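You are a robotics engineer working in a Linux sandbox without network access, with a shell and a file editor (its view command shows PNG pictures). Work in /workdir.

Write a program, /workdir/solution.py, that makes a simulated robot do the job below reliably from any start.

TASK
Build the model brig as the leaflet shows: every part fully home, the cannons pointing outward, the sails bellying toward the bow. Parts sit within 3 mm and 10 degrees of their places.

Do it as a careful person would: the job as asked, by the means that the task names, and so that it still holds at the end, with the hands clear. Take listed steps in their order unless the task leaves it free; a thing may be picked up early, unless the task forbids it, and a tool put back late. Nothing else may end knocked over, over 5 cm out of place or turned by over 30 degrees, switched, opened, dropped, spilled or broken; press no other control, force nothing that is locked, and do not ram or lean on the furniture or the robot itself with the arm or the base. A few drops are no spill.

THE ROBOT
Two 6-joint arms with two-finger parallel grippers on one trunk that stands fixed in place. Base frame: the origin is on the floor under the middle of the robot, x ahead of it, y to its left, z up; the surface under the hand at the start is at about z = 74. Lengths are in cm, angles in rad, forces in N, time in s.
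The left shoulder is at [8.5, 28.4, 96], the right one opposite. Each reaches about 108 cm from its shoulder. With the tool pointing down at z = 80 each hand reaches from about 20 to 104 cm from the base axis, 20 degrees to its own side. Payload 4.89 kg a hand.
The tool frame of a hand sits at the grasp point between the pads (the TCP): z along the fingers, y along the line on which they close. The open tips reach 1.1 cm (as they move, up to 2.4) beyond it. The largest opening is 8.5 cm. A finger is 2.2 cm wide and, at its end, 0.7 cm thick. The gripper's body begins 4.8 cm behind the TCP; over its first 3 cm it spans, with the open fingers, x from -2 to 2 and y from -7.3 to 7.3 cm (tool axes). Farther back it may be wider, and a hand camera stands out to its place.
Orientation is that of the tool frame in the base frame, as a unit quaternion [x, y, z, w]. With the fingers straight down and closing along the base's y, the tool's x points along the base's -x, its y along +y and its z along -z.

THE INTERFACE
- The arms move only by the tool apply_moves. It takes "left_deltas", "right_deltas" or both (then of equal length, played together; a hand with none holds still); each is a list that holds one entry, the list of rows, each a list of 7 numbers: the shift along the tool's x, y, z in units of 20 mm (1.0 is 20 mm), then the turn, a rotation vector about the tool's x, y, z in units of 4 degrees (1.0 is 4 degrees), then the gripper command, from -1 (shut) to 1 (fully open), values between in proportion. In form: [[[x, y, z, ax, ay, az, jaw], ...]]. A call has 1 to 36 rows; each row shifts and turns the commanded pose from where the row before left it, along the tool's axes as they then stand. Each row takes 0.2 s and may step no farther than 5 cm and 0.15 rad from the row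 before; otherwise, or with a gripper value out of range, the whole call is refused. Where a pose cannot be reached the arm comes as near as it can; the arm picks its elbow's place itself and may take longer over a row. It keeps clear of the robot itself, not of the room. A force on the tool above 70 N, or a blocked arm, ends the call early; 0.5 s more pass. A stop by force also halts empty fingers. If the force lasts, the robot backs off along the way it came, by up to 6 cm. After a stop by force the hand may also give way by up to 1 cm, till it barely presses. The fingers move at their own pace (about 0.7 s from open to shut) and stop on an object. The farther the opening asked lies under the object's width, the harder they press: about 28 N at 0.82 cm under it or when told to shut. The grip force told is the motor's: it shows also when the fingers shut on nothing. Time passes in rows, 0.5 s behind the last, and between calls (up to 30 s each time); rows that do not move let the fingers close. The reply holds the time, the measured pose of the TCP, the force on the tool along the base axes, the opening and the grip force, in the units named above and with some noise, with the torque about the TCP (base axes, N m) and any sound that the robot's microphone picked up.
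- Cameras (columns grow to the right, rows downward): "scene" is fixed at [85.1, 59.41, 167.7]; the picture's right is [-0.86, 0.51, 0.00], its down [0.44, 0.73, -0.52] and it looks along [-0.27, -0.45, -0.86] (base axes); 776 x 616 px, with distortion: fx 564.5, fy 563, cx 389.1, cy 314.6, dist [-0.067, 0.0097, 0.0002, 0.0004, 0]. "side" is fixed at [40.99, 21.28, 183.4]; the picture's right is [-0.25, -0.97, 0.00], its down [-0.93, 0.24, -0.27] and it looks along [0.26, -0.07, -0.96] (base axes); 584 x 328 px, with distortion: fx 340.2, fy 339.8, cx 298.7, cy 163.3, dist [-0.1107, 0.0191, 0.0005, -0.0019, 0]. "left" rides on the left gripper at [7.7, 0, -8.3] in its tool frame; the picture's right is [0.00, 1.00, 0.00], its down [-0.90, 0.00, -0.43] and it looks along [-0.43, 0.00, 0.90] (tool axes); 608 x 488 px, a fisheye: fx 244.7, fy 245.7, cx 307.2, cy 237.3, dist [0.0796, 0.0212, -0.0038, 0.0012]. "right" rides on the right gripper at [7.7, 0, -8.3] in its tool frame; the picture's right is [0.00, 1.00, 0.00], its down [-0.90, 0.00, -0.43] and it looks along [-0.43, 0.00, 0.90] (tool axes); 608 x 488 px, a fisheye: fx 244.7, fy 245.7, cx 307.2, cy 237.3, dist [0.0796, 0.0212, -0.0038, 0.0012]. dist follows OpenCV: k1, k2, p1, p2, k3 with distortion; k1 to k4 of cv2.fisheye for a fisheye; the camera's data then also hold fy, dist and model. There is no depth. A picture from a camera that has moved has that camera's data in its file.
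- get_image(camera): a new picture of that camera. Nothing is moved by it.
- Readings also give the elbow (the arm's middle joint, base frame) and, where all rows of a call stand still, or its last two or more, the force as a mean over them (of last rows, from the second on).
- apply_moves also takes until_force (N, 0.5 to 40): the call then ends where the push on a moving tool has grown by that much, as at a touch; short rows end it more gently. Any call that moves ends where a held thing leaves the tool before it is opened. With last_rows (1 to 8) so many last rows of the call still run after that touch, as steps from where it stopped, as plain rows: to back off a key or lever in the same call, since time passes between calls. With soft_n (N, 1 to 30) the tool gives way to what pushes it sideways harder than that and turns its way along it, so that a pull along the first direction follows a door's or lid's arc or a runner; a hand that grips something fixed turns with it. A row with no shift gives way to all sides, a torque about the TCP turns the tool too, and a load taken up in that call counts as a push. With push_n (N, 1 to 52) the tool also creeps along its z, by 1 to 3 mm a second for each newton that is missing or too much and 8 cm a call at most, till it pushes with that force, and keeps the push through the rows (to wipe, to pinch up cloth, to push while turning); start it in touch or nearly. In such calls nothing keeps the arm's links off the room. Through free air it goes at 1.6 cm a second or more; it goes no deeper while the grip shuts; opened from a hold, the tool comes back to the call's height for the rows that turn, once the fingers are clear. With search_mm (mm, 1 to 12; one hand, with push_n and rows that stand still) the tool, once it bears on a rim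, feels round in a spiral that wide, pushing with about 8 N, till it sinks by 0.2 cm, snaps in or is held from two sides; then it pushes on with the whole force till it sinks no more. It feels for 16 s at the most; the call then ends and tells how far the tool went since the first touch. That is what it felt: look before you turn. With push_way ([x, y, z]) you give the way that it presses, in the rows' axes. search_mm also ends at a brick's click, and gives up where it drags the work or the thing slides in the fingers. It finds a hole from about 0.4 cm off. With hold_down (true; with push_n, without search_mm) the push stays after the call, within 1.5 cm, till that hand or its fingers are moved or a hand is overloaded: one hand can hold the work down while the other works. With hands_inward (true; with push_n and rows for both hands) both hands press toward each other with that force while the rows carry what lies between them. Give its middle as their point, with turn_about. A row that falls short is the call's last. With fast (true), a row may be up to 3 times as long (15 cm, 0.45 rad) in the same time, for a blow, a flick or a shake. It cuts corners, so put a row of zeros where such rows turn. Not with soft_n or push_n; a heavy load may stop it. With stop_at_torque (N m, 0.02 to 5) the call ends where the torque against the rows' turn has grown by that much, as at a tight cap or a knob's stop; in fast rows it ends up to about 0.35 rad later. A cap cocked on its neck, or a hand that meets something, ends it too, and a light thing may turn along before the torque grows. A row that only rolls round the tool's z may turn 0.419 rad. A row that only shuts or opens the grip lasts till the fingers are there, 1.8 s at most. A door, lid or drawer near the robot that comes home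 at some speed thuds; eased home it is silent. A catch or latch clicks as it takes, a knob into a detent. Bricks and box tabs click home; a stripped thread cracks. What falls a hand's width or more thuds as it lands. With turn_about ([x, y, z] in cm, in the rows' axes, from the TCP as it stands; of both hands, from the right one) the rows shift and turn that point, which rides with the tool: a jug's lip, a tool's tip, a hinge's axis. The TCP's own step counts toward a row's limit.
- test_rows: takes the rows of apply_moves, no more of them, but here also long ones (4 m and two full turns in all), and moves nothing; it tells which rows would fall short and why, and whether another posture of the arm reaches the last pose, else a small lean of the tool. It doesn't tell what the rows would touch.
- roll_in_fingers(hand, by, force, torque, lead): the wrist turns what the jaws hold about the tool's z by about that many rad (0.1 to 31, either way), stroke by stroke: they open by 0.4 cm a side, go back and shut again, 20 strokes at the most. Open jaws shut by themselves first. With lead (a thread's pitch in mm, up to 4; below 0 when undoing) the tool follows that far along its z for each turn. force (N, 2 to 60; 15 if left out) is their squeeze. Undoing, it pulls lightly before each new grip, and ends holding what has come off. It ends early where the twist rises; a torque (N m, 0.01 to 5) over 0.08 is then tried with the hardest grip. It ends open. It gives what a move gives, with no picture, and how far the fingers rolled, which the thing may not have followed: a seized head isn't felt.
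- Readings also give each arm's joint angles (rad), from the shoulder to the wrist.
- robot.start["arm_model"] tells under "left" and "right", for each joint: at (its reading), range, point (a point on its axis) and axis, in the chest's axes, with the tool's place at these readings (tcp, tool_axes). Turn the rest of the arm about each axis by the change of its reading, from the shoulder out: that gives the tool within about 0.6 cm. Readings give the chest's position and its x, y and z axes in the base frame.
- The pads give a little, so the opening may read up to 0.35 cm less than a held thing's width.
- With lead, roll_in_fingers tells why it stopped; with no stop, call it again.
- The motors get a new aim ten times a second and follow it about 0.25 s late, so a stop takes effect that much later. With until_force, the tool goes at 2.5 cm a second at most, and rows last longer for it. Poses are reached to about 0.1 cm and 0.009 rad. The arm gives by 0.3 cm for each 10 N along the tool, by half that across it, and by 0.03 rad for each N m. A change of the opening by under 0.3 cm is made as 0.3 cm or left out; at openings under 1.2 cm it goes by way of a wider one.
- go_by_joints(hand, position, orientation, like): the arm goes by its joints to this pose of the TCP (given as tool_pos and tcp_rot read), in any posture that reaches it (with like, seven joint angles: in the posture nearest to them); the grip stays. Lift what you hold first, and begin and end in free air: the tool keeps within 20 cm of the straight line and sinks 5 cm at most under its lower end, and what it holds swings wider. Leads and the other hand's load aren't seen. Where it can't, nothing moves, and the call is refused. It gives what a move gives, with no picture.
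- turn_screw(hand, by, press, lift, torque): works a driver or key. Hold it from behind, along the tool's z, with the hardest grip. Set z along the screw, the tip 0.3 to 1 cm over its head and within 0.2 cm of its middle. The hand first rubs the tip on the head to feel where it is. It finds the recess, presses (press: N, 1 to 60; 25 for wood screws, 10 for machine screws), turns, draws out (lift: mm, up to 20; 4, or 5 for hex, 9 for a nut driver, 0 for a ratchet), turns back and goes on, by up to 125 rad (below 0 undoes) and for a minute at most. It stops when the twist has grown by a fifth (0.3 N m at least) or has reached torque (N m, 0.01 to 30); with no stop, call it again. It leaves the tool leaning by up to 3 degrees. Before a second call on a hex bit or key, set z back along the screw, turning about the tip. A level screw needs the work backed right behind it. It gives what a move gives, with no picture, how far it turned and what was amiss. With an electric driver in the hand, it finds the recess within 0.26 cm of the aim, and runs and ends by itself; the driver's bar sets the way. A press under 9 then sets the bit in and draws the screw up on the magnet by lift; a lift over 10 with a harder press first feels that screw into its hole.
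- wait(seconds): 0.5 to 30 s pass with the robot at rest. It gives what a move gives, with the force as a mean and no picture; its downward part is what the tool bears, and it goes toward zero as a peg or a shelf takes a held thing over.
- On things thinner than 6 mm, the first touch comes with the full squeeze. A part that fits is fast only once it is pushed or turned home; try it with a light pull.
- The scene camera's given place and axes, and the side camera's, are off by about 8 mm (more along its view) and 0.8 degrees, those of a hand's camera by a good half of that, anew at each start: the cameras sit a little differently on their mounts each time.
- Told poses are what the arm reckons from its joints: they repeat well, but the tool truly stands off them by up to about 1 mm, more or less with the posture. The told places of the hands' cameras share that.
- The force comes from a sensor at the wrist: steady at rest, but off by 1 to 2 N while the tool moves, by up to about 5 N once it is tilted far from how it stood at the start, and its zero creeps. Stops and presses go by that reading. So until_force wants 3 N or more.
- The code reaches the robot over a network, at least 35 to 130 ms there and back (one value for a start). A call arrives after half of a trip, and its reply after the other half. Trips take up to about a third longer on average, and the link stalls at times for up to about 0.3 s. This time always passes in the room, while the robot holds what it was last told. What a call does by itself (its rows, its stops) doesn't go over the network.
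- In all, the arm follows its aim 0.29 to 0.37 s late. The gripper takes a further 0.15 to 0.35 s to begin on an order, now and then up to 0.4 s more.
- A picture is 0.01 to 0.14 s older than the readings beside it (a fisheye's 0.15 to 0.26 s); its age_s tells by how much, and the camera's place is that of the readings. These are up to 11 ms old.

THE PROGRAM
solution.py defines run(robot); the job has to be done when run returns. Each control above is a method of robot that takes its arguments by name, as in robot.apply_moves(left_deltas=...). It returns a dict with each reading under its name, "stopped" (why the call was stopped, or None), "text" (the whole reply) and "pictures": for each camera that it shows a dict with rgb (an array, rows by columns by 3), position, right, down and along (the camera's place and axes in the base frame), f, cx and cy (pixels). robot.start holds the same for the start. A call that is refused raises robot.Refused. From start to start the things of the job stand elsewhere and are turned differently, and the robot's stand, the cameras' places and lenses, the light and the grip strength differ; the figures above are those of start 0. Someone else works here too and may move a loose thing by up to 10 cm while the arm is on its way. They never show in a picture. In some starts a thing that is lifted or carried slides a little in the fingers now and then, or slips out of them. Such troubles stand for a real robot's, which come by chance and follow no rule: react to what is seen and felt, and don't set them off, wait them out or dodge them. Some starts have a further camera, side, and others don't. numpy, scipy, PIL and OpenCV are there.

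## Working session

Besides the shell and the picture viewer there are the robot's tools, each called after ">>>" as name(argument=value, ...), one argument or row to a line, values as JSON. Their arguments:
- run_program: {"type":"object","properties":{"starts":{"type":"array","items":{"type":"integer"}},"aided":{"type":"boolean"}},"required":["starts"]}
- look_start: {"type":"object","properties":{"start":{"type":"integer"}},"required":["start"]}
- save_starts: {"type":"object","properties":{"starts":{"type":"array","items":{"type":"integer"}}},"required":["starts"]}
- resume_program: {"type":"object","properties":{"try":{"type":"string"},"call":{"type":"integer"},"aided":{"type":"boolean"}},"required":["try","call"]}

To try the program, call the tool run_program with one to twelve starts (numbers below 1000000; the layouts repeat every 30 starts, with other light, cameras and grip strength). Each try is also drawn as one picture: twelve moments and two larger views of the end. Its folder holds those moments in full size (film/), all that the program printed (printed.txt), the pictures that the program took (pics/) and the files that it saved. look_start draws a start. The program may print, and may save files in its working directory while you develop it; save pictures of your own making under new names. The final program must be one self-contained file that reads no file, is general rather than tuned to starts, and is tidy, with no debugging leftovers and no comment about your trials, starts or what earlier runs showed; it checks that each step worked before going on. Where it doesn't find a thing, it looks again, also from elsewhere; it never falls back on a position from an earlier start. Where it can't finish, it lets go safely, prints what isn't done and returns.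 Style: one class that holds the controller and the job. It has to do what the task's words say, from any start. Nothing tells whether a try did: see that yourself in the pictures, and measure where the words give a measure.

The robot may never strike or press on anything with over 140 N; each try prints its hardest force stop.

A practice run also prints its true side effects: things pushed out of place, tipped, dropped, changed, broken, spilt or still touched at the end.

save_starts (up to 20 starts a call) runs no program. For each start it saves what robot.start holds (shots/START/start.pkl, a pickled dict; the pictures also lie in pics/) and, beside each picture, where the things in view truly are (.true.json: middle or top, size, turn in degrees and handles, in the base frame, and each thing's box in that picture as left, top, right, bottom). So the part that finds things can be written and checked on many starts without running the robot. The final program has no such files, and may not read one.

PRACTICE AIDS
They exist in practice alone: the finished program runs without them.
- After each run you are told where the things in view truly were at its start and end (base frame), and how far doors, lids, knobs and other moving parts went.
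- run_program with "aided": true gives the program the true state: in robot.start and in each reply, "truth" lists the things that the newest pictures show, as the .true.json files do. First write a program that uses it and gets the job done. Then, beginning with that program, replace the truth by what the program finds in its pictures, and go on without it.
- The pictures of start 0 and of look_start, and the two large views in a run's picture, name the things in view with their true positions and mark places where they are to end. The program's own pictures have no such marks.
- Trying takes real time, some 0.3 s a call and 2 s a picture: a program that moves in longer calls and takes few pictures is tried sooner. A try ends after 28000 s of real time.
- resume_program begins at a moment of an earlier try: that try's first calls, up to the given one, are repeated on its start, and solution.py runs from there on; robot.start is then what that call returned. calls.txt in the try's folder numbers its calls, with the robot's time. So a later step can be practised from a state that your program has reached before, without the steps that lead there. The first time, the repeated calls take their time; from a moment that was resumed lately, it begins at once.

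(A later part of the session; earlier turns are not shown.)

```bash
cd /workdir && cat src/e_view.py src/f_edges.py src/h_parts.py
```

```text
# ------------------------------------------------------------------------------- pictures

def tones(rgb):
    """Brightness, redness and yellowness."""
    red, green, blue = np.moveaxis(np.log(rgb + np.float32(12)), -1, 0)
    return np.stack([(red + green + blue) / 3, red - green, green - blue], -1)


def balance(rgb):
    """The gains that give the mat its usual colour in this picture."""
    pixels = rgb[::4, ::4].reshape(-1, 3)
    _, redness, yellowness = tones(pixels).T
    green = pixels[(redness < -0.27) & (abs(yellowness - 0.24) < 0.16)]
    return np.float32(PAINTS['mat'][3] / np.percentile(green, 55, axis=0) if len(green) > 300 else (1, 1, 1))


def make_view(picture, mount, screens=()):
    """One picture of a hand's fisheye camera, with the solids known to stand before it."""
    told = pose(picture['position'])
    told[:3, :3] = Rotation.from_matrix(np.c_[picture['right'], picture['down'], picture['along']]).as_matrix()
    return Record(rgb=picture['rgb'], told=told, pose=told @ mount, screens=list(screens), lens=picture['dist'],
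                  focal=np.array([picture['f'], picture['fy']]), centre=np.array([picture['cx'], picture['cy']]),
                  smooth=cv2.GaussianBlur(picture['rgb'], (0, 0), 0.6), gains=balance(picture['rgb']))


def project(view, points):
    q = (points - view.pose[:3, 3]) @ view.pose[:3, :3]
    r = np.sqrt(q[..., 0] ** 2 + q[..., 1] ** 2) + 1e-9
    t = np.arctan2(r, q[..., 2])
    k, s = view.lens, np.minimum(t * t, 3)
    bent = t * (1 + s * (k[0] + s * (k[1] + s * (k[2] + s * k[3]))))
    return q[..., :2] * (bent / r)[..., None] * view.focal + view.centre


def in_frame(view, pixels):
    height, width = view.rgb.shape[:2]
    return ((norm(pixels - view.centre) < 1.2 * view.focal[0]) & (pixels > 4).all(-1)
            & (pixels[..., 0] < width - 5) & (pixels[..., 1] < height - 5))


def sees(view, points, others=()):
    """Which points lie in the picture, hidden neither by the hand nor by these other solids."""
    seen = in_frame(view, project(view, points))
    for solid, place in itertools.chain(view.screens, others):
        back, i = inverse(place), np.flatnonzero(seen)
        seen[i] = ~hides(solid, carry(back, points[i]), carry(back, view.pose[:3, 3]), 0.03)
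    return seen


def sample(image, pixels):
    pixels = pixels.astype(np.float32)
    return cv2.remap(image, pixels[..., 0], pixels[..., 1], cv2.INTER_LINEAR, None, cv2.BORDER_REPLICATE)


def colours_at(view, grid):
    """The balanced colours that show at a grid's points; what is overexposed stays white."""
    return np.minimum(sample(view.smooth, project(view, grid)) * view.gains, 255 * view.gains.min())


# ------------------------------------------------------------------------ fitting by edges

def measure_edges(view, points, ways, reach, rising=False):
    """Looks up to `reach` pixels across each edge point for the edge in the picture.

    Gives how the point's picture moves across the edge as the point moves, how many pixels
    off the edge was found, and how clear it is. `rising` edges go from dark to light.
    """
    at = project(view, points)
    along = unit(project(view, points + 0.01 * ways) - at)
    across = along[:, ::-1] * (-1, 1)
    offsets = np.arange(-reach - 1, reach + 1.1, 0.5)
    line = at[:, None] + offsets[:, None] * across[:, None]
    colours = sum(sample(view.smooth, line + k * along[:, None]) / 3 for k in (-1.2, 0, 1.2))
    change = colours[:, 2:] - colours[:, :-2]
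    slope = np.maximum(change.sum(-1), 0) / 1.7 if rising else norm(change)
    before, peak, after, offsets = slope[:, :-2], slope[:, 1:-1], slope[:, 2:], offsets[2:-2]
    merit = (peak >= before) * (peak > after) * peak / (peak + (80 if rising else 25))
    pick = np.arange(len(at)), (merit * np.exp(-(offsets / reach) ** 2 / (3 if rising else 1))).argmax(1)
    before, peak, after = before[pick], peak[pick], after[pick]
    miss = offsets[pick[1]] + np.clip(0.25 * (before - after) / (before - 2 * peak + after - 1e-6), -0.3, 0.3)
    faint = 14 * np.sqrt(colours.mean((1, 2)) / 100 + 0.3)
    gain = np.stack([((project(view, points + 0.01 * axis) - at) * across).sum(1) * 100 for axis in (X, Y, Z)], 1)
    return gain, miss, (merit[pick] > 0) * peak ** 2 / (peak ** 2 + faint ** 2)


def solve_robustly(slopes, misses, weights, stiffness, offset, scale):
    """The step that best removes the misses, heedless of strays, while a spring holds offset + step."""
    step = np.zeros(slopes.shape[1])
    for _ in range(6):
        w = weights / (1 + ((misses - slopes @ step) / scale) ** 2)
        step = np.linalg.solve(slopes.T @ (slopes * w[:, None]) + stiffness,
                               slopes.T @ (w * misses) - stiffness @ offset)
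    return step


def springs(shifts, degrees, axes=np.eye(4)):
    """The stiffness of a pose that is known to about so many cm and degrees along these axes."""
    both = np.kron(np.eye(2), axes[:3, :3])
    return both @ np.diag(np.r_[shifts, np.radians(degrees)] ** -2.0) @ both.T


def fit_edges(shape, place, views, stiffness, others=(), about=None, reaches=(4, 3, 2, 1.5, 1.5)):
    """Moves a shape till its edges lie on those in the pictures. Gives its pose and the share that do."""
    about = carry(place, shape.middle) if about is None else about
    moved, share = np.zeros(6), 0.0
    for reach in reaches:
        now, rows = nudged(place, moved[:3], moved[3:], about), []
        for view in views:
            at, way = outline(shape, carry(inverse(now), view.pose[:3, 3]))
            at, way = carry(now, at), way @ now[:3, :3].T
            seen = sees(view, at, others)
            if seen.any():
                gain, miss, clear = measure_edges(view, at[seen], way[seen], reach)
                rows.append(np.c_[gain, np.cross(at[seen] - about - moved[:3], gain), miss, clear])
        if not rows:
            return place, 0.0
        slopes, misses, clear = np.split(np.vstack(rows), [6, 7], axis=1)
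        step = solve_robustly(slopes, misses[:, 0], clear[:, 0], stiffness, moved, 0.3 * reach)
        share = (clear[:, 0] * (abs(misses[:, 0] - slopes @ step) < 0.8)).sum() / (len(clear) + 10)
        moved += step
    return nudged(place, moved[:3], moved[3:], about), share


def pocket_rims():
    """Points on the rims of the deck's pockets, and the ways along them (the pocket on the left)."""
    at, ways = [], []
    for x, y, sx, sy in itertools.chain(*POCKETS.values()):
        corners = np.array([(-1, -1, 0), (1, -1, 0), (1, 1, 0), (-1, 1, 0)]) * (sx / 2, sy / 2, 0) + (x, y, 0)
        for a, b in zip(corners, np.roll(corners, -1, 0)):
            steps = np.linspace(0.2, norm(b - a) - 0.2, round(norm(b - a) / 0.2))
            at += [a + t * unit(b - a) for t in steps]
            ways += [unit(b - a)] * len(steps)
    return np.array(at), np.array(ways)


RIMS = pocket_rims()


def measure_rims(view, hull, reach, others=()):
    """measure_edges for the pockets' rims. A wide look takes only the rims that hide their walls."""
    at, ways, eye = carry(hull, RIMS[0]), RIMS[1] @ hull[:3, :3].T, view.pose[:3, 3]
    use = sees(view, at, others) & (norm(at - eye) < (40 if reach > 2 else 27))
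    if reach > 3:
        use &= (np.cross(ways, Z) * (eye - at)).sum(1) > -1
    if not use.any():
        return np.zeros((0, 3)), np.zeros((0, 3)), np.zeros(0), np.zeros(0)
    return at[use], *measure_edges(view, at[use], ways[use], reach, rising=True)


def calibrate(views, hull):
    """Fits the hull's pose and how one hand's camera truly sits. Gives both and the share of rims met."""
    stiffness = np.diag(np.r_[0.5, 0.5, 0.5, 0.01, 0.01, 0.01, 3, 3, 0.02, 0.1, [0.015] * 3 * len(views)] ** -2.0)
    found = np.zeros(len(stiffness))
    for reach in (12, 12, 8, 8, 5, 3, 2, 2, 1.5, 1.5):
        rows = []
        for i, view in enumerate(views):
            view.pose = view.told @ pose(found[:3], found[3:6])
            place = nudged(hull, found[6:9] + found[10 + 3 * i:13 + 3 * i], found[9] * Z)
            at, gain, miss, clear = measure_rims(view, place, reach)
            own, axes = np.zeros((len(at), 3 * len(views))), view.pose[:3, :3]
            own[:, 3 * i:3 * i + 3] = gain
            rows.append(np.c_[-gain @ axes, np.cross(gain, at - view.pose[:3, 3]) @ axes, gain,
                              np.cross(at - place[:3, 3], gain)[:, 2], own, miss, clear])
        rows = np.vstack(rows)
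        step = solve_robustly(rows[:, :-2], rows[:, -2], rows[:, -1], stiffness, found, 0.3 * reach)
        found += step
    met = (abs(rows[:, -2] - rows[:, :-2] @ step) < 0.8) & (rows[:, -1] > 0.3)
    return nudged(hull, found[6:9], found[9] * Z), pose(found[:3], found[3:6]), met.sum() / (len(met) + 100)


# -------------------------------------------------------------------------- finding parts

# A cell of a chart has for its backdrop 0 (not known) or the number of a paint; some paints come mixed with others.
BACKDROPS = {name: 0 if name == 'print' else i + 1 for i, name in enumerate(PAINTS)}
MIXED_WITH = {'table': {'mat': 1, 'shadow': 0.04}, 'tan': {'shadow': 0.02}, 'black': {'brass': 0.2}}
SHADES, CELL = 40, 0.2


@functools.cache
def evidence_table():
    """For each backdrop and colour, the log odds of each paint against that backdrop."""
    levels = np.float32((np.arange(SHADES) + 0.5) ** 2 * 280 / SHADES ** 2)
    colours, likely = tones(np.array(list(itertools.product(levels, repeat=3)))), {}
    for name, (spread, *shades) in PAINTS.items():
        spreads = np.array([0.15 + spread, spread, spread])
        apart = norm((colours[:, None] - tones(np.array(shades))) / spreads)
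        likely[name] = ((1 + apart ** 2 / 6) ** -4.5).mean(1, keepdims=True) / spreads.prod()
    paints = np.hstack(list(likely.values()))
    stray, table = 0.1 * paints.mean(1, keepdims=True) + 0.01, [np.zeros_like(paints)]
    for name in PAINTS:
        backdrop = likely[name] + sum(weight * likely[other] for other, weight in MIXED_WITH.get(name, {}).items())
        table.append(np.log((paints + 0.1 * backdrop + 0.5 * stray) / (backdrop + stray)))
    return np.float32(np.vstack(table))


def evidence_rows(backdrops, colours):
    shades = np.minimum(np.sqrt(colours / 280) * SHADES, SHADES - 1).astype(np.int32)
    return backdrops * SHADES ** 3 + shades @ (SHADES ** 2, SHADES, 1)


def likeness(thing, views, others):
    """The mean log odds that a thing's paints show at its place, rather than the bench or the deck."""
    shape, total, area = thing.shape, 0.0, 0.5
    at, ways = carry(thing.place, shape.skin_at), shape.skin_way @ thing.place[:3, :3].T
    for view in views:
        areas = shape.skin_area * np.maximum((unit(view.pose[:3, 3] - at) * ways).sum(1), 0)
        areas *= sees(view, at + 0.08 * ways, others) & (shape.skin_paint != list(PAINTS).index('cloth'))
        colours = colours_at(view, at[None])[0]
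        odds = [evidence_table()[evidence_rows(BACKDROPS[name], colours), shape.skin_paint]
                for name in ('table', 'tan')]
        total, area = total + areas @ np.minimum(*odds), area + areas.sum()
    return total / area


def make_chart(view, ground, others):
    """A picture laid on the mat's level; each cell holds its row of the evidence table and its backdrop's height."""
    eye = view.pose[:3, 3]
    low, high = np.maximum(ground.low - 16, eye[:2] - 42), np.minimum(ground.high + 16, eye[:2] + 42)
    grid = level_grid((low + high) / 2, np.maximum(high - low, 2), CELL, MAT_TOP)
    colours, seen = rectified(view, grid)
    seen = cv2.erode(np.uint8(seen), np.ones((3, 3)), borderValue=0)
    chart = Record(eye=np.float32(eye), grid=np.float32(grid), tops=np.float32(np.where(seen, 0, np.inf)),
                   rows=np.int32(evidence_rows(ground.shows(grid), colours)))
    for shape, place in others:
        cover(chart, shape, place)
    return chart


def cells_behind(chart, points):
    """The columns and the rows of the cells before which these points appear."""
    stretch = np.float32((chart.eye[2] - MAT_TOP) / CELL) / np.maximum(chart.eye[2] - points[..., 2], 1)
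    below = (chart.eye - chart.grid[0, 0]) / np.float32(CELL) + np.float32(0.5)
    return [((points[..., i] - chart.eye[i]) * stretch + below[i]).astype(np.int32) for i in (0, 1)]


def read_chart(chart, points):
    """The rows of the evidence table for what the chart shows at these points; 0 where they are hidden."""
    cells = np.ravel_multi_index(cells_behind(chart, points)[::-1], chart.rows.shape, mode='clip')
    return chart.rows.take(cells) * (points[..., 2] > chart.tops.take(cells))


def cover(chart, shape, place):
    """Draws a known thing into a chart, as the backdrop of what lies before it."""
    back = inverse(place)
    for hull, (corners, paint) in zip(shape.hulls, shape.pieces):
        contour = cv2.convexHull(np.stack(cells_behind(chart, carry(place, corners)), 1))
        mask = cv2.fillConvexPoly(np.zeros_like(chart.rows, np.uint8), contour, BACKDROPS[paint] + 1)
        cv2.polylines(mask, [contour], True, 1, 2)
        cells, planes = np.flatnonzero(mask), np.unique(hull.equations.round(4), axis=0)
        eye = planes @ np.r_[carry(back, chart.eye), 1]
        if len(cells) and eye.max() > 0:
            planes, eye = np.float32(planes[eye > 0] @ back), np.float32(eye[eye > 0, None])
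            foot = np.minimum(planes[:, :3] @ chart.grid.reshape(-1, 3)[cells].T + planes[:, 3:], 0)
            tops = MAT_TOP + (chart.eye[2] - MAT_TOP) * (foot / (foot - eye)).min(0)
            tops = np.maximum(tops, carry(place, corners)[:, 2].min() + 0.01)
            cells, tops = cells[tops > chart.tops.take(cells)], tops[tops > chart.tops.take(cells)]
            chart.tops.put(cells, tops)
            chart.rows.put(cells, chart.rows.take(cells) % SHADES ** 3 + np.int32(mask.take(cells) - 1) * SHADES ** 3)


def trust(charts, points, most):
    """How much each chart counts for each point: the nearest few that see it count."""
    weights = np.array([(read_chart(c, points) > 0) * (25 / np.maximum(norm(points - c.eye), 18)) ** 3 for c in charts])
    weights[weights < np.sort(weights, 0)[-min(most, len(charts))]] = 0
    return weights / (weights.sum(0) + 0.1)


def rate(rest, places, charts, trusts, count=300):
    """The evidence, in cm², that the charts give for a part resting so at each of these poses."""
    shape, places = rest.shape, np.float32(places)
    pick = slice(None, None, max(1, len(shape.skin_at) // count))
    points = carry(places, np.float32(shape.skin_at[pick]))
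    total = np.zeros(len(places))
    for chart, weights in zip(charts, np.broadcast_to(trusts, (len(charts), len(places)))):
        i = np.flatnonzero(weights)
        if len(i):
            eyes = ((chart.eye - places[i, :3, 3])[:, None] @ places[i, :3, :3])[:, 0]
            areas = shown_areas(shape, unit(eyes - np.float32(rest.centre)), pick)
            evidence = evidence_table()[read_chart(chart, points[i]), shape.skin_paint[pick]]
            total[i] += weights[i] * (areas * evidence).sum(1) * pick.step
    return total


def rests_of(kind):
    """The ways in which a part stays put: on its stand, or on a face of its outline."""
    if kind.rests is None:
        shape = kind.shape
        centre = np.average([hull.points.mean(0) for hull in shape.hulls], 0, [hull.volume for hull in shape.hulls])
        planes = ConvexHull(shape.corners).equations
        heights = -(planes[:, :3] @ centre + planes[:, 3])
        kind.rests, downs = [], []
        for i in np.argsort(heights):
            down = planes[i, :3]
            steady = heights[i] < heights[planes[:, :3] @ down > 0.99].min() + 1e-3
            inside = (planes[:, :3] @ (centre + (heights[i] - 1e-3) * down) + planes[:, 3]).max() < 0
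            if steady and inside and heights[i] < 2 * heights.min() and not any(down @ other > 0.95 for other in downs):
                downs += [variant[:3, :3] @ down for variant in kind.variants]
                kind.rests.append(Record(kind=kind, shape=shape, centre=centre, stand=None,
                                         place=pose(heights[i] * Z) @ swing(down, -Z) @ pose(-centre)))
        if kind.stand:
            both = shape.pieces + [(carry(kind.stand.place, c), paint) for c, paint in kind.stand.shape.pieces]
            kind.rests.append(Record(kind=kind, shape=make_shape(both, 0.3), centre=centre, stand=kind.stand,
                                     place=pose(-centre * (1, 1, 0)) @ inverse(kind.stand.place)))
        for rest in kind.rests:
            rest.wide = norm(carry(rest.place, rest.shape.corners)[:, :2]).max()
    return kind.rests


def dropped(rest, places, ground):
    """These poses, raised or sunk till the shape touches the ground."""
    points, places = carry(places, rest.stand.place[None, :3, 3] if rest.stand else rest.shape.cloud), places.copy()
    places[:, 2, 3] -= (points[..., 2] - ground.height(points)).min(1)
    return places


def guesses(rest, charts, ground):
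    """Rough poses at which a part might rest so: the best for each neighbourhood and heading."""
    feet = level_grid((ground.low + ground.high) / 2, ground.high - ground.low, 0.6, 0).reshape(-1, 3)
    feet[:, 2] = ground.height(feet)
    centres = np.float32(feet + carry(rest.place, rest.centre))
    trusts, odds = trust(charts, centres, 4), evidence_table()[:, np.unique(rest.shape.skin_paint)].max(1)
    likely = np.flatnonzero((trusts * [np.minimum(odds[read_chart(c, centres)], 2) for c in charts]).sum(0) > 0.9)
    full = 360 / len(rest.kind.variants) if abs(rest.place[2, 2]) > 0.9 else 360
    yaws = np.linspace(0, full, int(full * rest.wide / 50) + 4)[1:]
    turns, scores = np.array([spin(Z, yaw) @ rest.place for yaw in yaws]), np.zeros((len(feet), len(yaws)))
    for first in range(0, len(likely), 100):
        batch = likely[first:first + 100]
        places = np.repeat(turns[None], len(batch), 0)
        places[..., :3, 3] += feet[batch, None]
        scores[batch] = rate(rest, places.reshape(-1, 4, 4), charts, trusts[:, batch].repeat(len(yaws), 1),
                             90).reshape(len(batch), -1)
    kept, feet, scores = [], feet[likely], scores[likely]
    while len(kept) < 60 and scores.max(initial=0) > 2:
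        i, j = np.unravel_index(scores.argmax(), scores.shape)
        kept.append(Record(rest=rest, place=pose(feet[i]) @ turns[j], score=scores[i, j], at=feet[i]))
        alike = abs((yaws - yaws[j] + full / 2) % full - full / 2) < min(50, full / 3)
        scores[np.outer(norm(feet - feet[i]) < 1.5, alike)] = 0
    return kept


def shaken_about(place, rest, size, count, turning, noise):
    """A pose, and others that are shifted and turned about the outer axes by about so many cm."""
    shifts, turns = noise.normal(size=(2, count, 3)) * size * (np.arange(count) > 0)[:, None]
    about, places = carry(place, rest.centre), np.repeat(place[None], count, 0)
    turns = Rotation.from_rotvec(turns * turning / rest.wide).as_matrix()
    places[:, :3, :3] = turns @ place[:3, :3]
    places[:, :3, 3] = about + shifts + turns @ (place[:3, 3] - about)
    return places


def polish(guess, charts, trusts, ground):
    """Shakes a guess about, keeping what the charts like best and what lies lowest."""
    rest, noise = guess.rest, np.random.default_rng(0)
    guess.on_edge = np.ptp(ground.height(carry(guess.place, 1.2 * rest.shape.corners))) > 0 and not rest.stand
    for size in (0.4, 0.3, 0.2, 0.12) + (0.3, 0.2, 0.12) * bool(guess.on_edge):
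        places = shaken_about(guess.place, rest, size, 50, (guess.on_edge, guess.on_edge, 1.3), noise)
        places = dropped(rest, places, ground)
        scores = rate(rest, places, charts, trusts)
        best = (scores - 4 * (places[:, 2, :3] @ rest.centre + places[:, 2, 3])).argmax()
        guess.place, guess.score = places[best], scores[best]


def views_on(shape, place, views, others):
    """The nearest few views that show most of a shape."""
    points = carry(place, shape.cloud[::20])
    views = sorted(views, key=lambda view: norm(view.pose[:3, 3] - place[:3, 3]))
    return list(itertools.islice((view for view in views if sees(view, points, others).mean() > 0.5), 4))


def fit_part(thing, views, others):
    """Fits a loose part's edges to pictures. Gives its pose and the share of them that they bear out."""
    stiffness = springs((0.5, 0.5, 0.02), (0.1, 0.1, 8)) if thing.upright else springs((0.3, 0.3, 0.06), (3, 3, 6))
    return fit_edges(thing.rest.shape, thing.place, views, stiffness, others)


def make_part(guess, views, ground, others):
    """A guess fitted by its edges, and set level if it stands nearly so."""
    rest, place = guess.rest, guess.place
    if guess.on_edge:
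        place = fit_edges(rest.shape, place, views, springs([0.3] * 3, [8] * 3), others, reaches=(6, 4, 3, 2))[0]
    upright = place[2, 2] > 0.993 and not rest.stand
    if upright:
        place = nudged(place, turn=turn_of(swing(place[:3, 2], Z)), about=carry(place, rest.centre))
        levels = ground.height(carry(place, rest.shape.corners))
        place[2, 3] = levels[abs(levels - place[2, 3]).argmin()]
    thing = Record(kind=rest.kind, shape=rest.kind.shape, place=place, loose=True, upright=upright, rest=rest,
                   sure=not guess.on_edge and bool(upright or rest.stand), views=views)
    thing.place, thing.share = fit_part(thing, views, others)
    return thing


def foremost(rivals, each, share):
    """The guesses that come within this share of the best score, at most so many for each rest."""
    ranked = sorted(rivals, key=lambda guess: -guess.score)
    return ranked[:1] + [guess for i, guess in enumerate(ranked) if i and guess.score > share * ranked[0].score
                         and sum(other.rest is guess.rest for other in ranked[:i]) < each]


def lie_alike(one, other):
    """Whether two finds are of one kind and lie much the same way."""
    turn = min(angle_between(one.place @ variant, other.place) for variant in one.kind.variants)
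    return one.kind is other.kind and turn < 20 and norm(one.place[:3, 3] - other.place[:3, 3]) < 2.5


def best_of(rivals, views, charts, ground, others):
    """The part that best explains the spot on which these guesses compete."""
    trusts = trust(charts, np.float32([carry(rivals[0].place, rivals[0].rest.centre)]), 6)
    for guess in rivals:
        polish(guess, charts, trusts, ground)
    rivals = foremost(rivals, 2, 0.65)[:8]
    views = views_on(rivals[0].rest.shape, rivals[0].place, views, others)
    things = [make_part(guess, views, ground, others) for guess in rivals]
    for thing in things:
        thing.score = rate(thing.rest, thing.place[None], charts, trusts)[0]
        thing.merit = thing.score * (0.1 + thing.share)
    best = max(things, key=lambda thing: thing.merit)
    best.sure &= best.share > 0.38 and all(lie_alike(t, best) or 1.25 * t.merit < best.merit for t in things)
    return best


def find_parts(wanted, views, ground, others):
    """Looks on some ground for parts of the wanted kinds, the clearest first; `others` are known to be there."""
    charts, found = [make_chart(view, ground, others) for view in views], []

    def lacking(kind):
        return sum(other is kind for other in wanted) > sum(thing.kind is kind for thing in found)

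    for on_stand in (True, False):
        kinds = filter(lacking, {kind.name: kind for kind in wanted}.values())
        pool = [guess for kind in kinds for rest in rests_of(kind) if bool(rest.stand) == on_stand
                for guess in guesses(rest, charts, ground)]
        for _ in range(2 * len(wanted) + 8):
            pool = sorted((g for g in pool if g.score > 2 and lacking(g.rest.kind)), key=lambda g: -g.score)
            if not pool:
                break
            lead = pool[0]
            near = [norm(g.at - lead.at) < 2.5 for g in pool]
            rivals = foremost(itertools.compress(pool, near), 4, 0.55)[:16]
            best = best_of(rivals, views, charts, ground, others + [(t.rest.shape, t.place) for t in found])
            pool = [g for g, gone in zip(pool, near) if not gone]
            if best.share > (0.35 if on_stand else 0.25) and best.score > (15 if on_stand else 3):
                found.append(best)
                for chart in charts:
                    cover(chart, best.rest.shape, best.place)
                for g in pool:
                    if norm(g.at - lead.at) < best.shape.radius + g.rest.shape.radius + 2:
                        trusts = trust(charts, np.float32([carry(g.place, g.rest.centre)]), 4)
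                        g.score = rate(g.rest, g.place[None], charts, trusts, 90)[0]
    return found
```

```bash
cd /workdir && cat src/m_job.py src/n_survey.py
```

```text
# -------------------------------------------------------------------------------- the job

def fixture(shape, place):
    return Record(kind=None, shape=shape, place=place, loose=False)


class BrigBuilder:
    """Drives both arms and builds the brig."""

    def __init__(self, robot):
        self.robot, self.reading = robot, robot.start
        self.kinds = make_kinds()
        self.steps = make_seats(self.kinds)
        self.seats = list(itertools.chain(*self.steps))
        self.jaw = dict.fromkeys(HANDS, FULL_OPENING)
        self.mount = dict.fromkeys(HANDS, np.eye(4))
        self.load = dict.fromkeys(HANDS)
        self.hull = fixture(make_shape(hull_pieces(), 0.5), None)
        self.mat = None
        self.things = []
        self.cloud = None

    # ---- the robot

    def tool(self, hand):
        tool = pose(self.reading[hand + '_tool_pos'])
        tool[:3, :3] = Rotation.from_quat(self.reading[hand + '_tcp_rot']).as_matrix()
        return tool

    def width(self, hand):
        return self.reading[hand + '_grip_width']

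    def follow(self, hand, poses, **options):
        """Takes the tool through these poses, one to a row. Tells whether it got through unstopped."""
        jaw = float(np.clip(2 * self.jaw[hand] / FULL_OPENING - 1, -1, 1))
        steps = [inverse(a) @ b for a, b in zip([self.tool(hand)] + poses, poses)]
        rows = [[*map(float, step[:3, 3] / 2), *map(float, np.degrees(turn_of(step)) / 4), jaw] for step in steps]
        for first in range(0, len(rows), 36):
            self.reading = self.robot.apply_moves(**{hand + '_deltas': [rows[first:first + 36]]}, **options)
            if self.reading['stopped']:
                return False
        return True

    def move(self, hand, goal, stride=2.0, **options):
        return self.follow(hand, between(self.tool(hand), goal, stride) + [goal], **options)

    def set_jaw(self, hand, opening):
        self.jaw[hand] = min(opening, FULL_OPENING)
        self.follow(hand, [self.tool(hand)])

    def view_of(self, hand, picture):
        screens = [(hand_solid(self.width(hand)).screen, self.tool(hand))]
        other = HANDS[hand == 'left']
        return make_view(picture, self.mount[hand], screens + [(hand_solid(self.width(other)), self.tool(other))])

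    def snap(self, hand):
        return self.view_of(hand, self.robot.get_image(camera=hand)['pictures'][hand])

    # ---- what is in the way

    def add(self, thing):
        self.things.append(thing)
        self.cloud = None

    def remove(self, thing):
        self.things = [other for other in self.things if other is not thing]
        self.cloud = None
        if thing.loose:
            thing.kind.last_seen = [thing.place]

    def relocate(self, thing, place):
        thing.place, self.cloud = place, None

    def solids(self, *skip):
        return [(thing.shape, thing.place) for thing in self.things if not any(thing is s for s in skip)]

    def floor(self, points):
        """The height of the mat or the table under these points."""
        if self.mat is None:
            return np.full(points.shape[:-1], MAT_TOP)
        return np.where(over_mat(self.mat, points, 0.25), MAT_TOP, TABLE_TOP)

    def obstacles(self, skip=()):
        """Points all over the known things."""
        key = tuple(map(id, skip))
        self.cloud = self.cloud or {}
        if key not in self.cloud:
            clouds = [carry(place, shape.cloud) for shape, place in self.solids(*skip)]
            self.cloud[key] = np.vstack(clouds + [np.zeros((1, 3))]).astype(np.float32)
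        return self.cloud[key]

    def room(self, hand, tool, opening, load=None, skip=()):
        """How far arm, hand and load would keep from everything, up to 3 cm; below 0 if out of reach."""
        posture = arm_posture(hand, tool)
        if posture is None:
            return -1.0
        room, cloud = 3.0, self.obstacles(skip)
        bodies = [(hand_solid(opening), tool)] + ([(load.shape, tool @ load.grip)] if load else [])
        for solid, place in bodies:
            corners = carry(place, solid.corners)
            room = min(room, (corners[:, 2] - self.floor(corners)).min())
            near = cloud[cloud[:, 2] > corners[:, 2].min() - room]
            near = carry(inverse(place).astype(np.float32), near)
            near = near[((near > solid.corners.min(0) - room) & (near < solid.corners.max(0) + room)).all(1)]
            if len(near):
                room = min(room, distance(solid, near).min())
        lowest = posture.joints[:, 2].min()
        near = cloud[cloud[:, 2] > lowest - 10][::3]
        for a, b in zip(posture.joints, posture.joints[1:]):
            along = np.clip((near - a) @ (b - a) / norm(b - a) ** 2, 0, 1)
            room = min(room, norm(near - a - along[:, None] * (b - a)).min(initial=99) - 7)
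        return min(room, lowest - MAT_TOP - 8)

    # ---- getting about

    def raised(self, hand, tool, height):
        """This pose at that height, drawn in toward the arm's foot as far as its reach demands."""
        inward = unit(np.array([6, 42 if hand == 'left' else -42, 0]) - tool[:3, 3] * (1, 1, 0))
        poses = (nudged(tool, max(height - tool[2, 3], 0) * Z + pull * inward) for pull in range(0, 30, 2))
        return next((p for p in poses if arm_posture(hand, p)), tool)

    def route(self, hand, goal):
        """A clear way to the goal, as low as it may be; None if there is none."""
        start, load = self.tool(hand), self.load[hand]
        opening = self.width(hand) if load else max(self.width(hand), self.jaw[hand])
        ends = [(end[:3, 3], self.room(hand, end, opening, load)) for end in (start, goal)]

        def reachable(poses):
            postures = [arm_posture(hand, p) for p in poses]
            return all(postures) and all(abs(a.roll - b.roll) < 1 for a, b in zip(postures, postures[1:]))

        @functools.cache
        def leg(i, j):
            a, b = stops[i], stops[j]
            if np.allclose(a, b):
                return [], []
            for winding in (0, -1, 1):
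                poses = between(a, b, 2.0, winding)
                if reachable([a] * bool(arm_posture(hand, a)) + poses):
                    checks = [[p, None] for first in range(4) for p in poses[first::4]]
                    return between(a, b, 3.5 if load else 4.5, winding) + [b], checks
            return None

        def clear(checks, margin):
            for check in checks:
                if check[1] is None:
                    check[1] = self.room(hand, check[0], opening, load)
                if check[1] < min(margin, *[room - 0.1 + margin / 8 * norm(check[0][:3, 3] - at) for at, room in ends]):
                    return False
            return True

        stops, ways = [start, goal], [(0, 1)]
        for z in np.arange(min(start[2, 3], goal[2, 3]) + 3, 126, 4):
            n = len(stops)
            front = pose((45, (start[1, 3] + goal[1, 3]) / 2, z)) @ DOWN
            stops += [self.raised(hand, start, z), self.raised(hand, goal, z), front]
            ways.insert(n // 3 + 1, (0, n, n + 1, 1))
            ways += [(0, n, n + 2, n + 1, 1)] * int(z > 100)
        for margin, way in itertools.product((1.8, 0.9, 0.3), ways):
            legs = [leg(i, j) for i, j in zip(way, way[1:])]
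            if all(legs) and all(clear(checks, margin) for _, checks in legs):
                return [p for poses, _ in legs for p in poses] + [goal]
        return None

    def step_out(self, hand):
        """Eases a hand that has no room above it toward the open. Tells whether it did."""
        def room(way):
            return [self.room(hand, nudged(self.tool(hand), far * way), self.width(hand), self.load[hand])
                    for far in (1, 2.5, 5, 10, 15)]

        if min(room(Z)) > 1:
            return False
        way = max(ROUND[ROUND[:, 2] > 0], key=lambda way: sum(room(way)) + 5 * min(room(way)))
        return self.move(hand, nudged(self.tool(hand), 5 * way), 0.5, until_force=8)

    def go(self, hand, goal):
        """Follows a clear way to a pose. Tells whether there was one and nothing stopped the hand."""
        poses = self.route(hand, goal) or (self.step_out(hand) and self.route(hand, goal))
        return bool(poses) and self.follow(hand, poses)

    def park(self, hand):
        """Takes a hand to its own side, out of the other's way."""
        side = 1 if hand == 'left' else -1
        goal = pose((38, 62 * side, 106)) @ spin(Z, 40 * side) @ DOWN
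        return norm(self.tool(hand)[:3, 3] - goal[:3, 3]) < 3 or self.go(hand, goal)

    def travel(self, hand, goal, opening=None):
        """Goes to a pose by a clear way, once the other hand is aside. Tells whether it arrived."""
        if opening is not None:
            self.jaw[hand] = min(opening, FULL_OPENING)
        if not self.park(HANDS[hand == 'left']) or not self.go(hand, goal):
            return False
        return norm(self.tool(hand)[:3, 3] - goal[:3, 3]) < 1.5 and angle_between(self.tool(hand), goal) < 3

    def look(self, hand, target, away, yaw, tilt=0, past=()):
        """A picture of the target, from the clear pose nearest to the one asked for that sees past these solids."""
        poses = []
        for turn, lean, more in itertools.product((0, 25, -25, 50, -50), (0, 12, 24, 36, -12, -24), (0, 4, 8, 14)):
            tool = aiming(target, away + more, yaw + turn, tilt + lean)
            hidden = any(hides(solid, carry(inverse(place), target[None]), carry(inverse(place) @ tool, CAMERA), 0.2)[0]
                         for solid, place in past)
            poses.append((abs(turn) / 25 + abs(lean) / 12 + more / 4 + 10 * hidden, tool))
        for _, tool in sorted(poses, key=lambda entry: entry[0]):
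            if self.room(hand, tool, self.jaw[hand]) > 2.5 and self.travel(hand, tool):
                return self.snap(hand)
        return None

    # ---- finding things

    def find_ship(self, ahead):
        """Finds the hull, and from its deck how each hand's camera sits. Gives the pictures taken."""
        self.mount = dict.fromkeys(HANDS, np.eye(4))
        views = [self.look('right', np.array([ahead, y, DECK_TOP]), 35, 0) for y in (-8, 18)]
        place, match = find_hull(list(filter(None, views)))
        self.note('hull', match, place)
        if match < 0.55:
            return []
        self.hull.place, views, places = place, [], []
        with self.keeping_high():
            for hand in HANDS[::-1]:
                own = []
                for x, *stance in ((0, 27, 0, 0), (4, 21, -80, 0), (-8, 22, -30, 25), (-4, 21, 80, 0), (6, 22, 30, 25)):
                    own += filter(None, [self.look(hand, carry(place, x * X), *stance)])
                if len(own) < 3:
                    return []
                fitted, self.mount[hand], share = calibrate(own, find_hull(own, place)[0])
                self.note('calibrated', share)
                if share < 0.5:
                    return []
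                views, places = views + own, places + [fitted]
        apart = inverse(places[0]) @ places[1]
        self.hull.place = places[0] @ pose(apart[:3, 3] / 2, turn_of(apart) / 2)
        self.add(self.hull)
        return views

    @contextlib.contextmanager
    def keeping_high(self, kind=None):
        """Keeps the hands above whatever may stand about the hull unseen, and above a part of this kind on its deck."""
        height = np.clip(kind.shape.corners[:, 2].max() if kind else 0, 5, None)
        guard = fixture(make_shape([(box(100, 40, -8, 5, 0, -5), 'mat'), (box(40, 10, 4, height + 0.1), 'mat')], 2),
                        self.hull.place)
        for hand in HANDS:
            if self.tool(hand)[2, 3] < DECK_TOP + height + 5:
                self.go(hand, self.raised(hand, self.tool(hand), DECK_TOP + height + 6))
        self.add(guard)
        try:
            yield
        finally:
            self.remove(guard)

    def sweep(self, spread=1.0, yaw=0, kind=None):
        """Pictures from all over the mat, or spread wider."""
        spots = {'left': [(-8, 0), (-8, 19), (-8, 38), (10, 38), (10, 19)],
                 'right': [(10, 0), (10, -19), (10, -38), (-8, -38), (-8, -19)]}
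        with self.keeping_high(kind):
            views = [self.look(hand, carry(self.mat, np.array([x, y, 0]) * spread), 26, yaw)
                     for hand in HANDS for x, y in spots[hand]]
        return list(filter(None, views))

    def survey(self):
        """Finds the hull, the mat, the leaflet and the parts. Tells whether the hull was found."""
        views = self.find_ship(62) or self.find_ship(74) or self.find_ship(50)
        if views:
            self.mat = find_mat(views, self.hull.place)
            views += self.sweep()
            self.mat = find_mat(views, self.hull.place)
            place, match = find_leaflet(views, self.mat)
            if match > 0.6:
                self.add(fixture(make_shape(leaflet_pieces(), 1.2), place))
            self.discover(views, bench_ground(self.mat, self.mat[:3, 3], MAT_HALF + 13))
        return bool(views)

    def loose(self, kind=None):
        return [thing for thing in self.things if thing.loose and (kind is None or thing.kind is kind)]

    def missing(self):
        """The kinds of the parts that are neither in their seats nor known to lie anywhere."""
        kinds = []
        for seats in self.steps:
            count = sum(seat.part is None for seat in seats) - len(self.loose(seats[0].kind))
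            kinds += [seats[0].kind] * count
        return kinds

    def lacks(self, kind):
        return any(other is kind for other in self.missing())

    def discover(self, views, ground, kind=None):
        """Looks on some ground for the missing parts; one of this kind may also lie anyhow. Gives those found."""
        found = find_parts(self.missing(), views, ground, self.solids()) if views and self.missing() else []
        rival = min((thing for thing in found if thing.kind is kind), key=lambda thing: thing.share, default=None)
        if len(views) > 1 and self.lacks(kind) and not (rival and rival.share > 0.5):
            plain = [(thing.rest.shape, thing.place) for thing in found if thing is not rival]
            stray = find_stray(kind, views, ground, self.solids() + plain)
            self.note('stray', *[t and f'{t.score:.0f}/{t.share:.2f}' for t in (stray, rival)])
            if stray and not (rival and stray.merit < (1.5 if lie_alike(stray, rival) else 1.25) * rival.merit):
                found = [thing for thing in found if thing is not rival] + [stray]
        for thing in found:
            self.add(thing)
            stand = thing.rest.stand
            if stand and not any(shape is stand.shape and norm(place[:2, 3] - thing.place[:2, 3]) < 1.5
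                                 for shape, place in self.solids()):
                self.add(fixture(stand.shape, thing.place @ stand.place))
        return found

    def forget_gone(self, views):
        """Forgets the loose parts whose places these pictures show to be bare. Gives those parts."""
        gone = []
        for thing in self.loose():
            centre = carry(thing.place, thing.rest.centre)
            near = [view for view in views if norm(view.pose[:3, 3] - centre) < 35 and sees(view, centre[None])[0]]
            if near:
                charts = [make_chart(view, bench_ground(self.mat, centre, 0), self.solids(thing)) for view in near]
                if rate(thing.rest, thing.place[None], charts, trust(charts, np.float32([centre]), 4))[0] < -1.5:
                    self.remove(thing)
                    gone.append(thing)
        return gone

    def pictures(self, point, stances, past=()):
        """Pictures about a point from these stances (offset, distance, yaw, tilt), by the nearer hand if it can."""
        for hand in sorted(HANDS, key=lambda hand: norm(self.tool(hand)[:3, 3] - point)):
            views = list(filter(None, [self.look(hand, point + offset, *stance, past) for offset, *stance in stances]))
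            if len(views) > 1:
                break
        return views

    def look_round(self, point, away, tilt, past=()):
        """Pictures of a spot from three sides."""
        return self.pictures(point, [(0, away, yaw, tilt) for yaw in (-55, 0, 55)], past)

    def examine(self, thing):
        """Looks closely at a part whose lie is in doubt, and finds it anew."""
        centre = carry(thing.place, thing.rest.centre)
        views = self.look_round(centre, 12 + 1.5 * thing.shape.radius, 33, self.solids(thing))
        self.remove(thing)
        found = self.discover(views, bench_ground(self.mat, centre, 7), thing.kind)
        for other in found:
            other.sure = True
        if not any(other.kind is thing.kind for other in found):
            self.rescan(centre, thing.kind)

    def rescan(self, point, kind):
        """Looks afresh at everything about a spot, where a part of this kind may have got to."""
        point = np.array([*point[:2], MAT_TOP])
        stances = [((-4, -4, 0), 26, 25, 15), ((9, -8, 0), 26, 60, 0),
                   ((9, 8, 0), 26, -60, 0), ((-4, 4, 0), 26, -25, 15)]
        with self.keeping_high(kind):
            views = self.pictures(point, stances)
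        self.forget_gone(views)
        self.discover(views, bench_ground(self.mat, point, 17), kind)

    def search(self, kind):
        """Looks for a part of this kind all over the bench, ever wider, and closely along the ship."""
        for spread, yaw in ((1.0, 0), (1.3, 45), (0.8, -45)):
            if self.lacks(kind):
                views = self.sweep(spread, yaw, kind)
                self.forget_gone(views)
                for thing in self.loose():
                    if spread > 1 and not thing.sure:
                        self.remove(thing)
                self.discover(views, bench_ground(self.mat, self.mat[:3, 3], MAT_HALF + 20))
            for x in (-9, 9, 28, -28):
                if self.lacks(kind):
                    self.rescan(carry(self.hull.place, spread * x * X), kind)

    def shift_ship(self, change):
        for thing in [self.hull] + [seat.part for seat in self.seats if seat.part]:
            self.relocate(thing, change @ thing.place)

    def sight_deck(self, view, at, others, reaches=(6, 3, 2, 1.5)):
        """Corrects the ship's pose by the pockets' rims about a point. Tells whether they were there."""
        stiffness, moved = springs((0.2, 0.2, 0.01), (0.02, 0.02, 0.5)), np.zeros(6)
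        for reach in reaches:
            hull = nudged(self.hull.place, moved[:3], moved[3:], at)
            rims, gain, miss, clear = measure_rims(view, hull, reach, others)
            weights = 1 / (1 + (norm(rims - at) / 7) ** 2)
            moved += solve_robustly(np.c_[gain, np.cross(rims - at, gain)], miss, clear * weights, stiffness, moved,
                                    0.3 * reach)
        share = (weights * clear * (abs(miss) < 1)).sum() / (weights.sum() + 3)
        self.note('rims', len(rims), share, moved)
        if share > 0.25:
            self.shift_ship(nudged(np.eye(4), moved[:3], moved[3:], at))
        return share > 0.25

    def refind_ship(self, hand):
        """Finds the hull anew when it is not where it was."""
        middle = self.hull.place[:3, 3]
        views = list(filter(None, [self.look(hand, middle, 32, yaw, 10) for yaw in (-40, 40)]))
        place, match = find_hull(views, self.hull.place)
        if match > 0.4:
            self.shift_ship(place @ inverse(self.hull.place))
            for view in views:
                self.sight_deck(view, place[:3, 3], self.solids(self.hull), (8, 6, 4, 3, 2.5))
```

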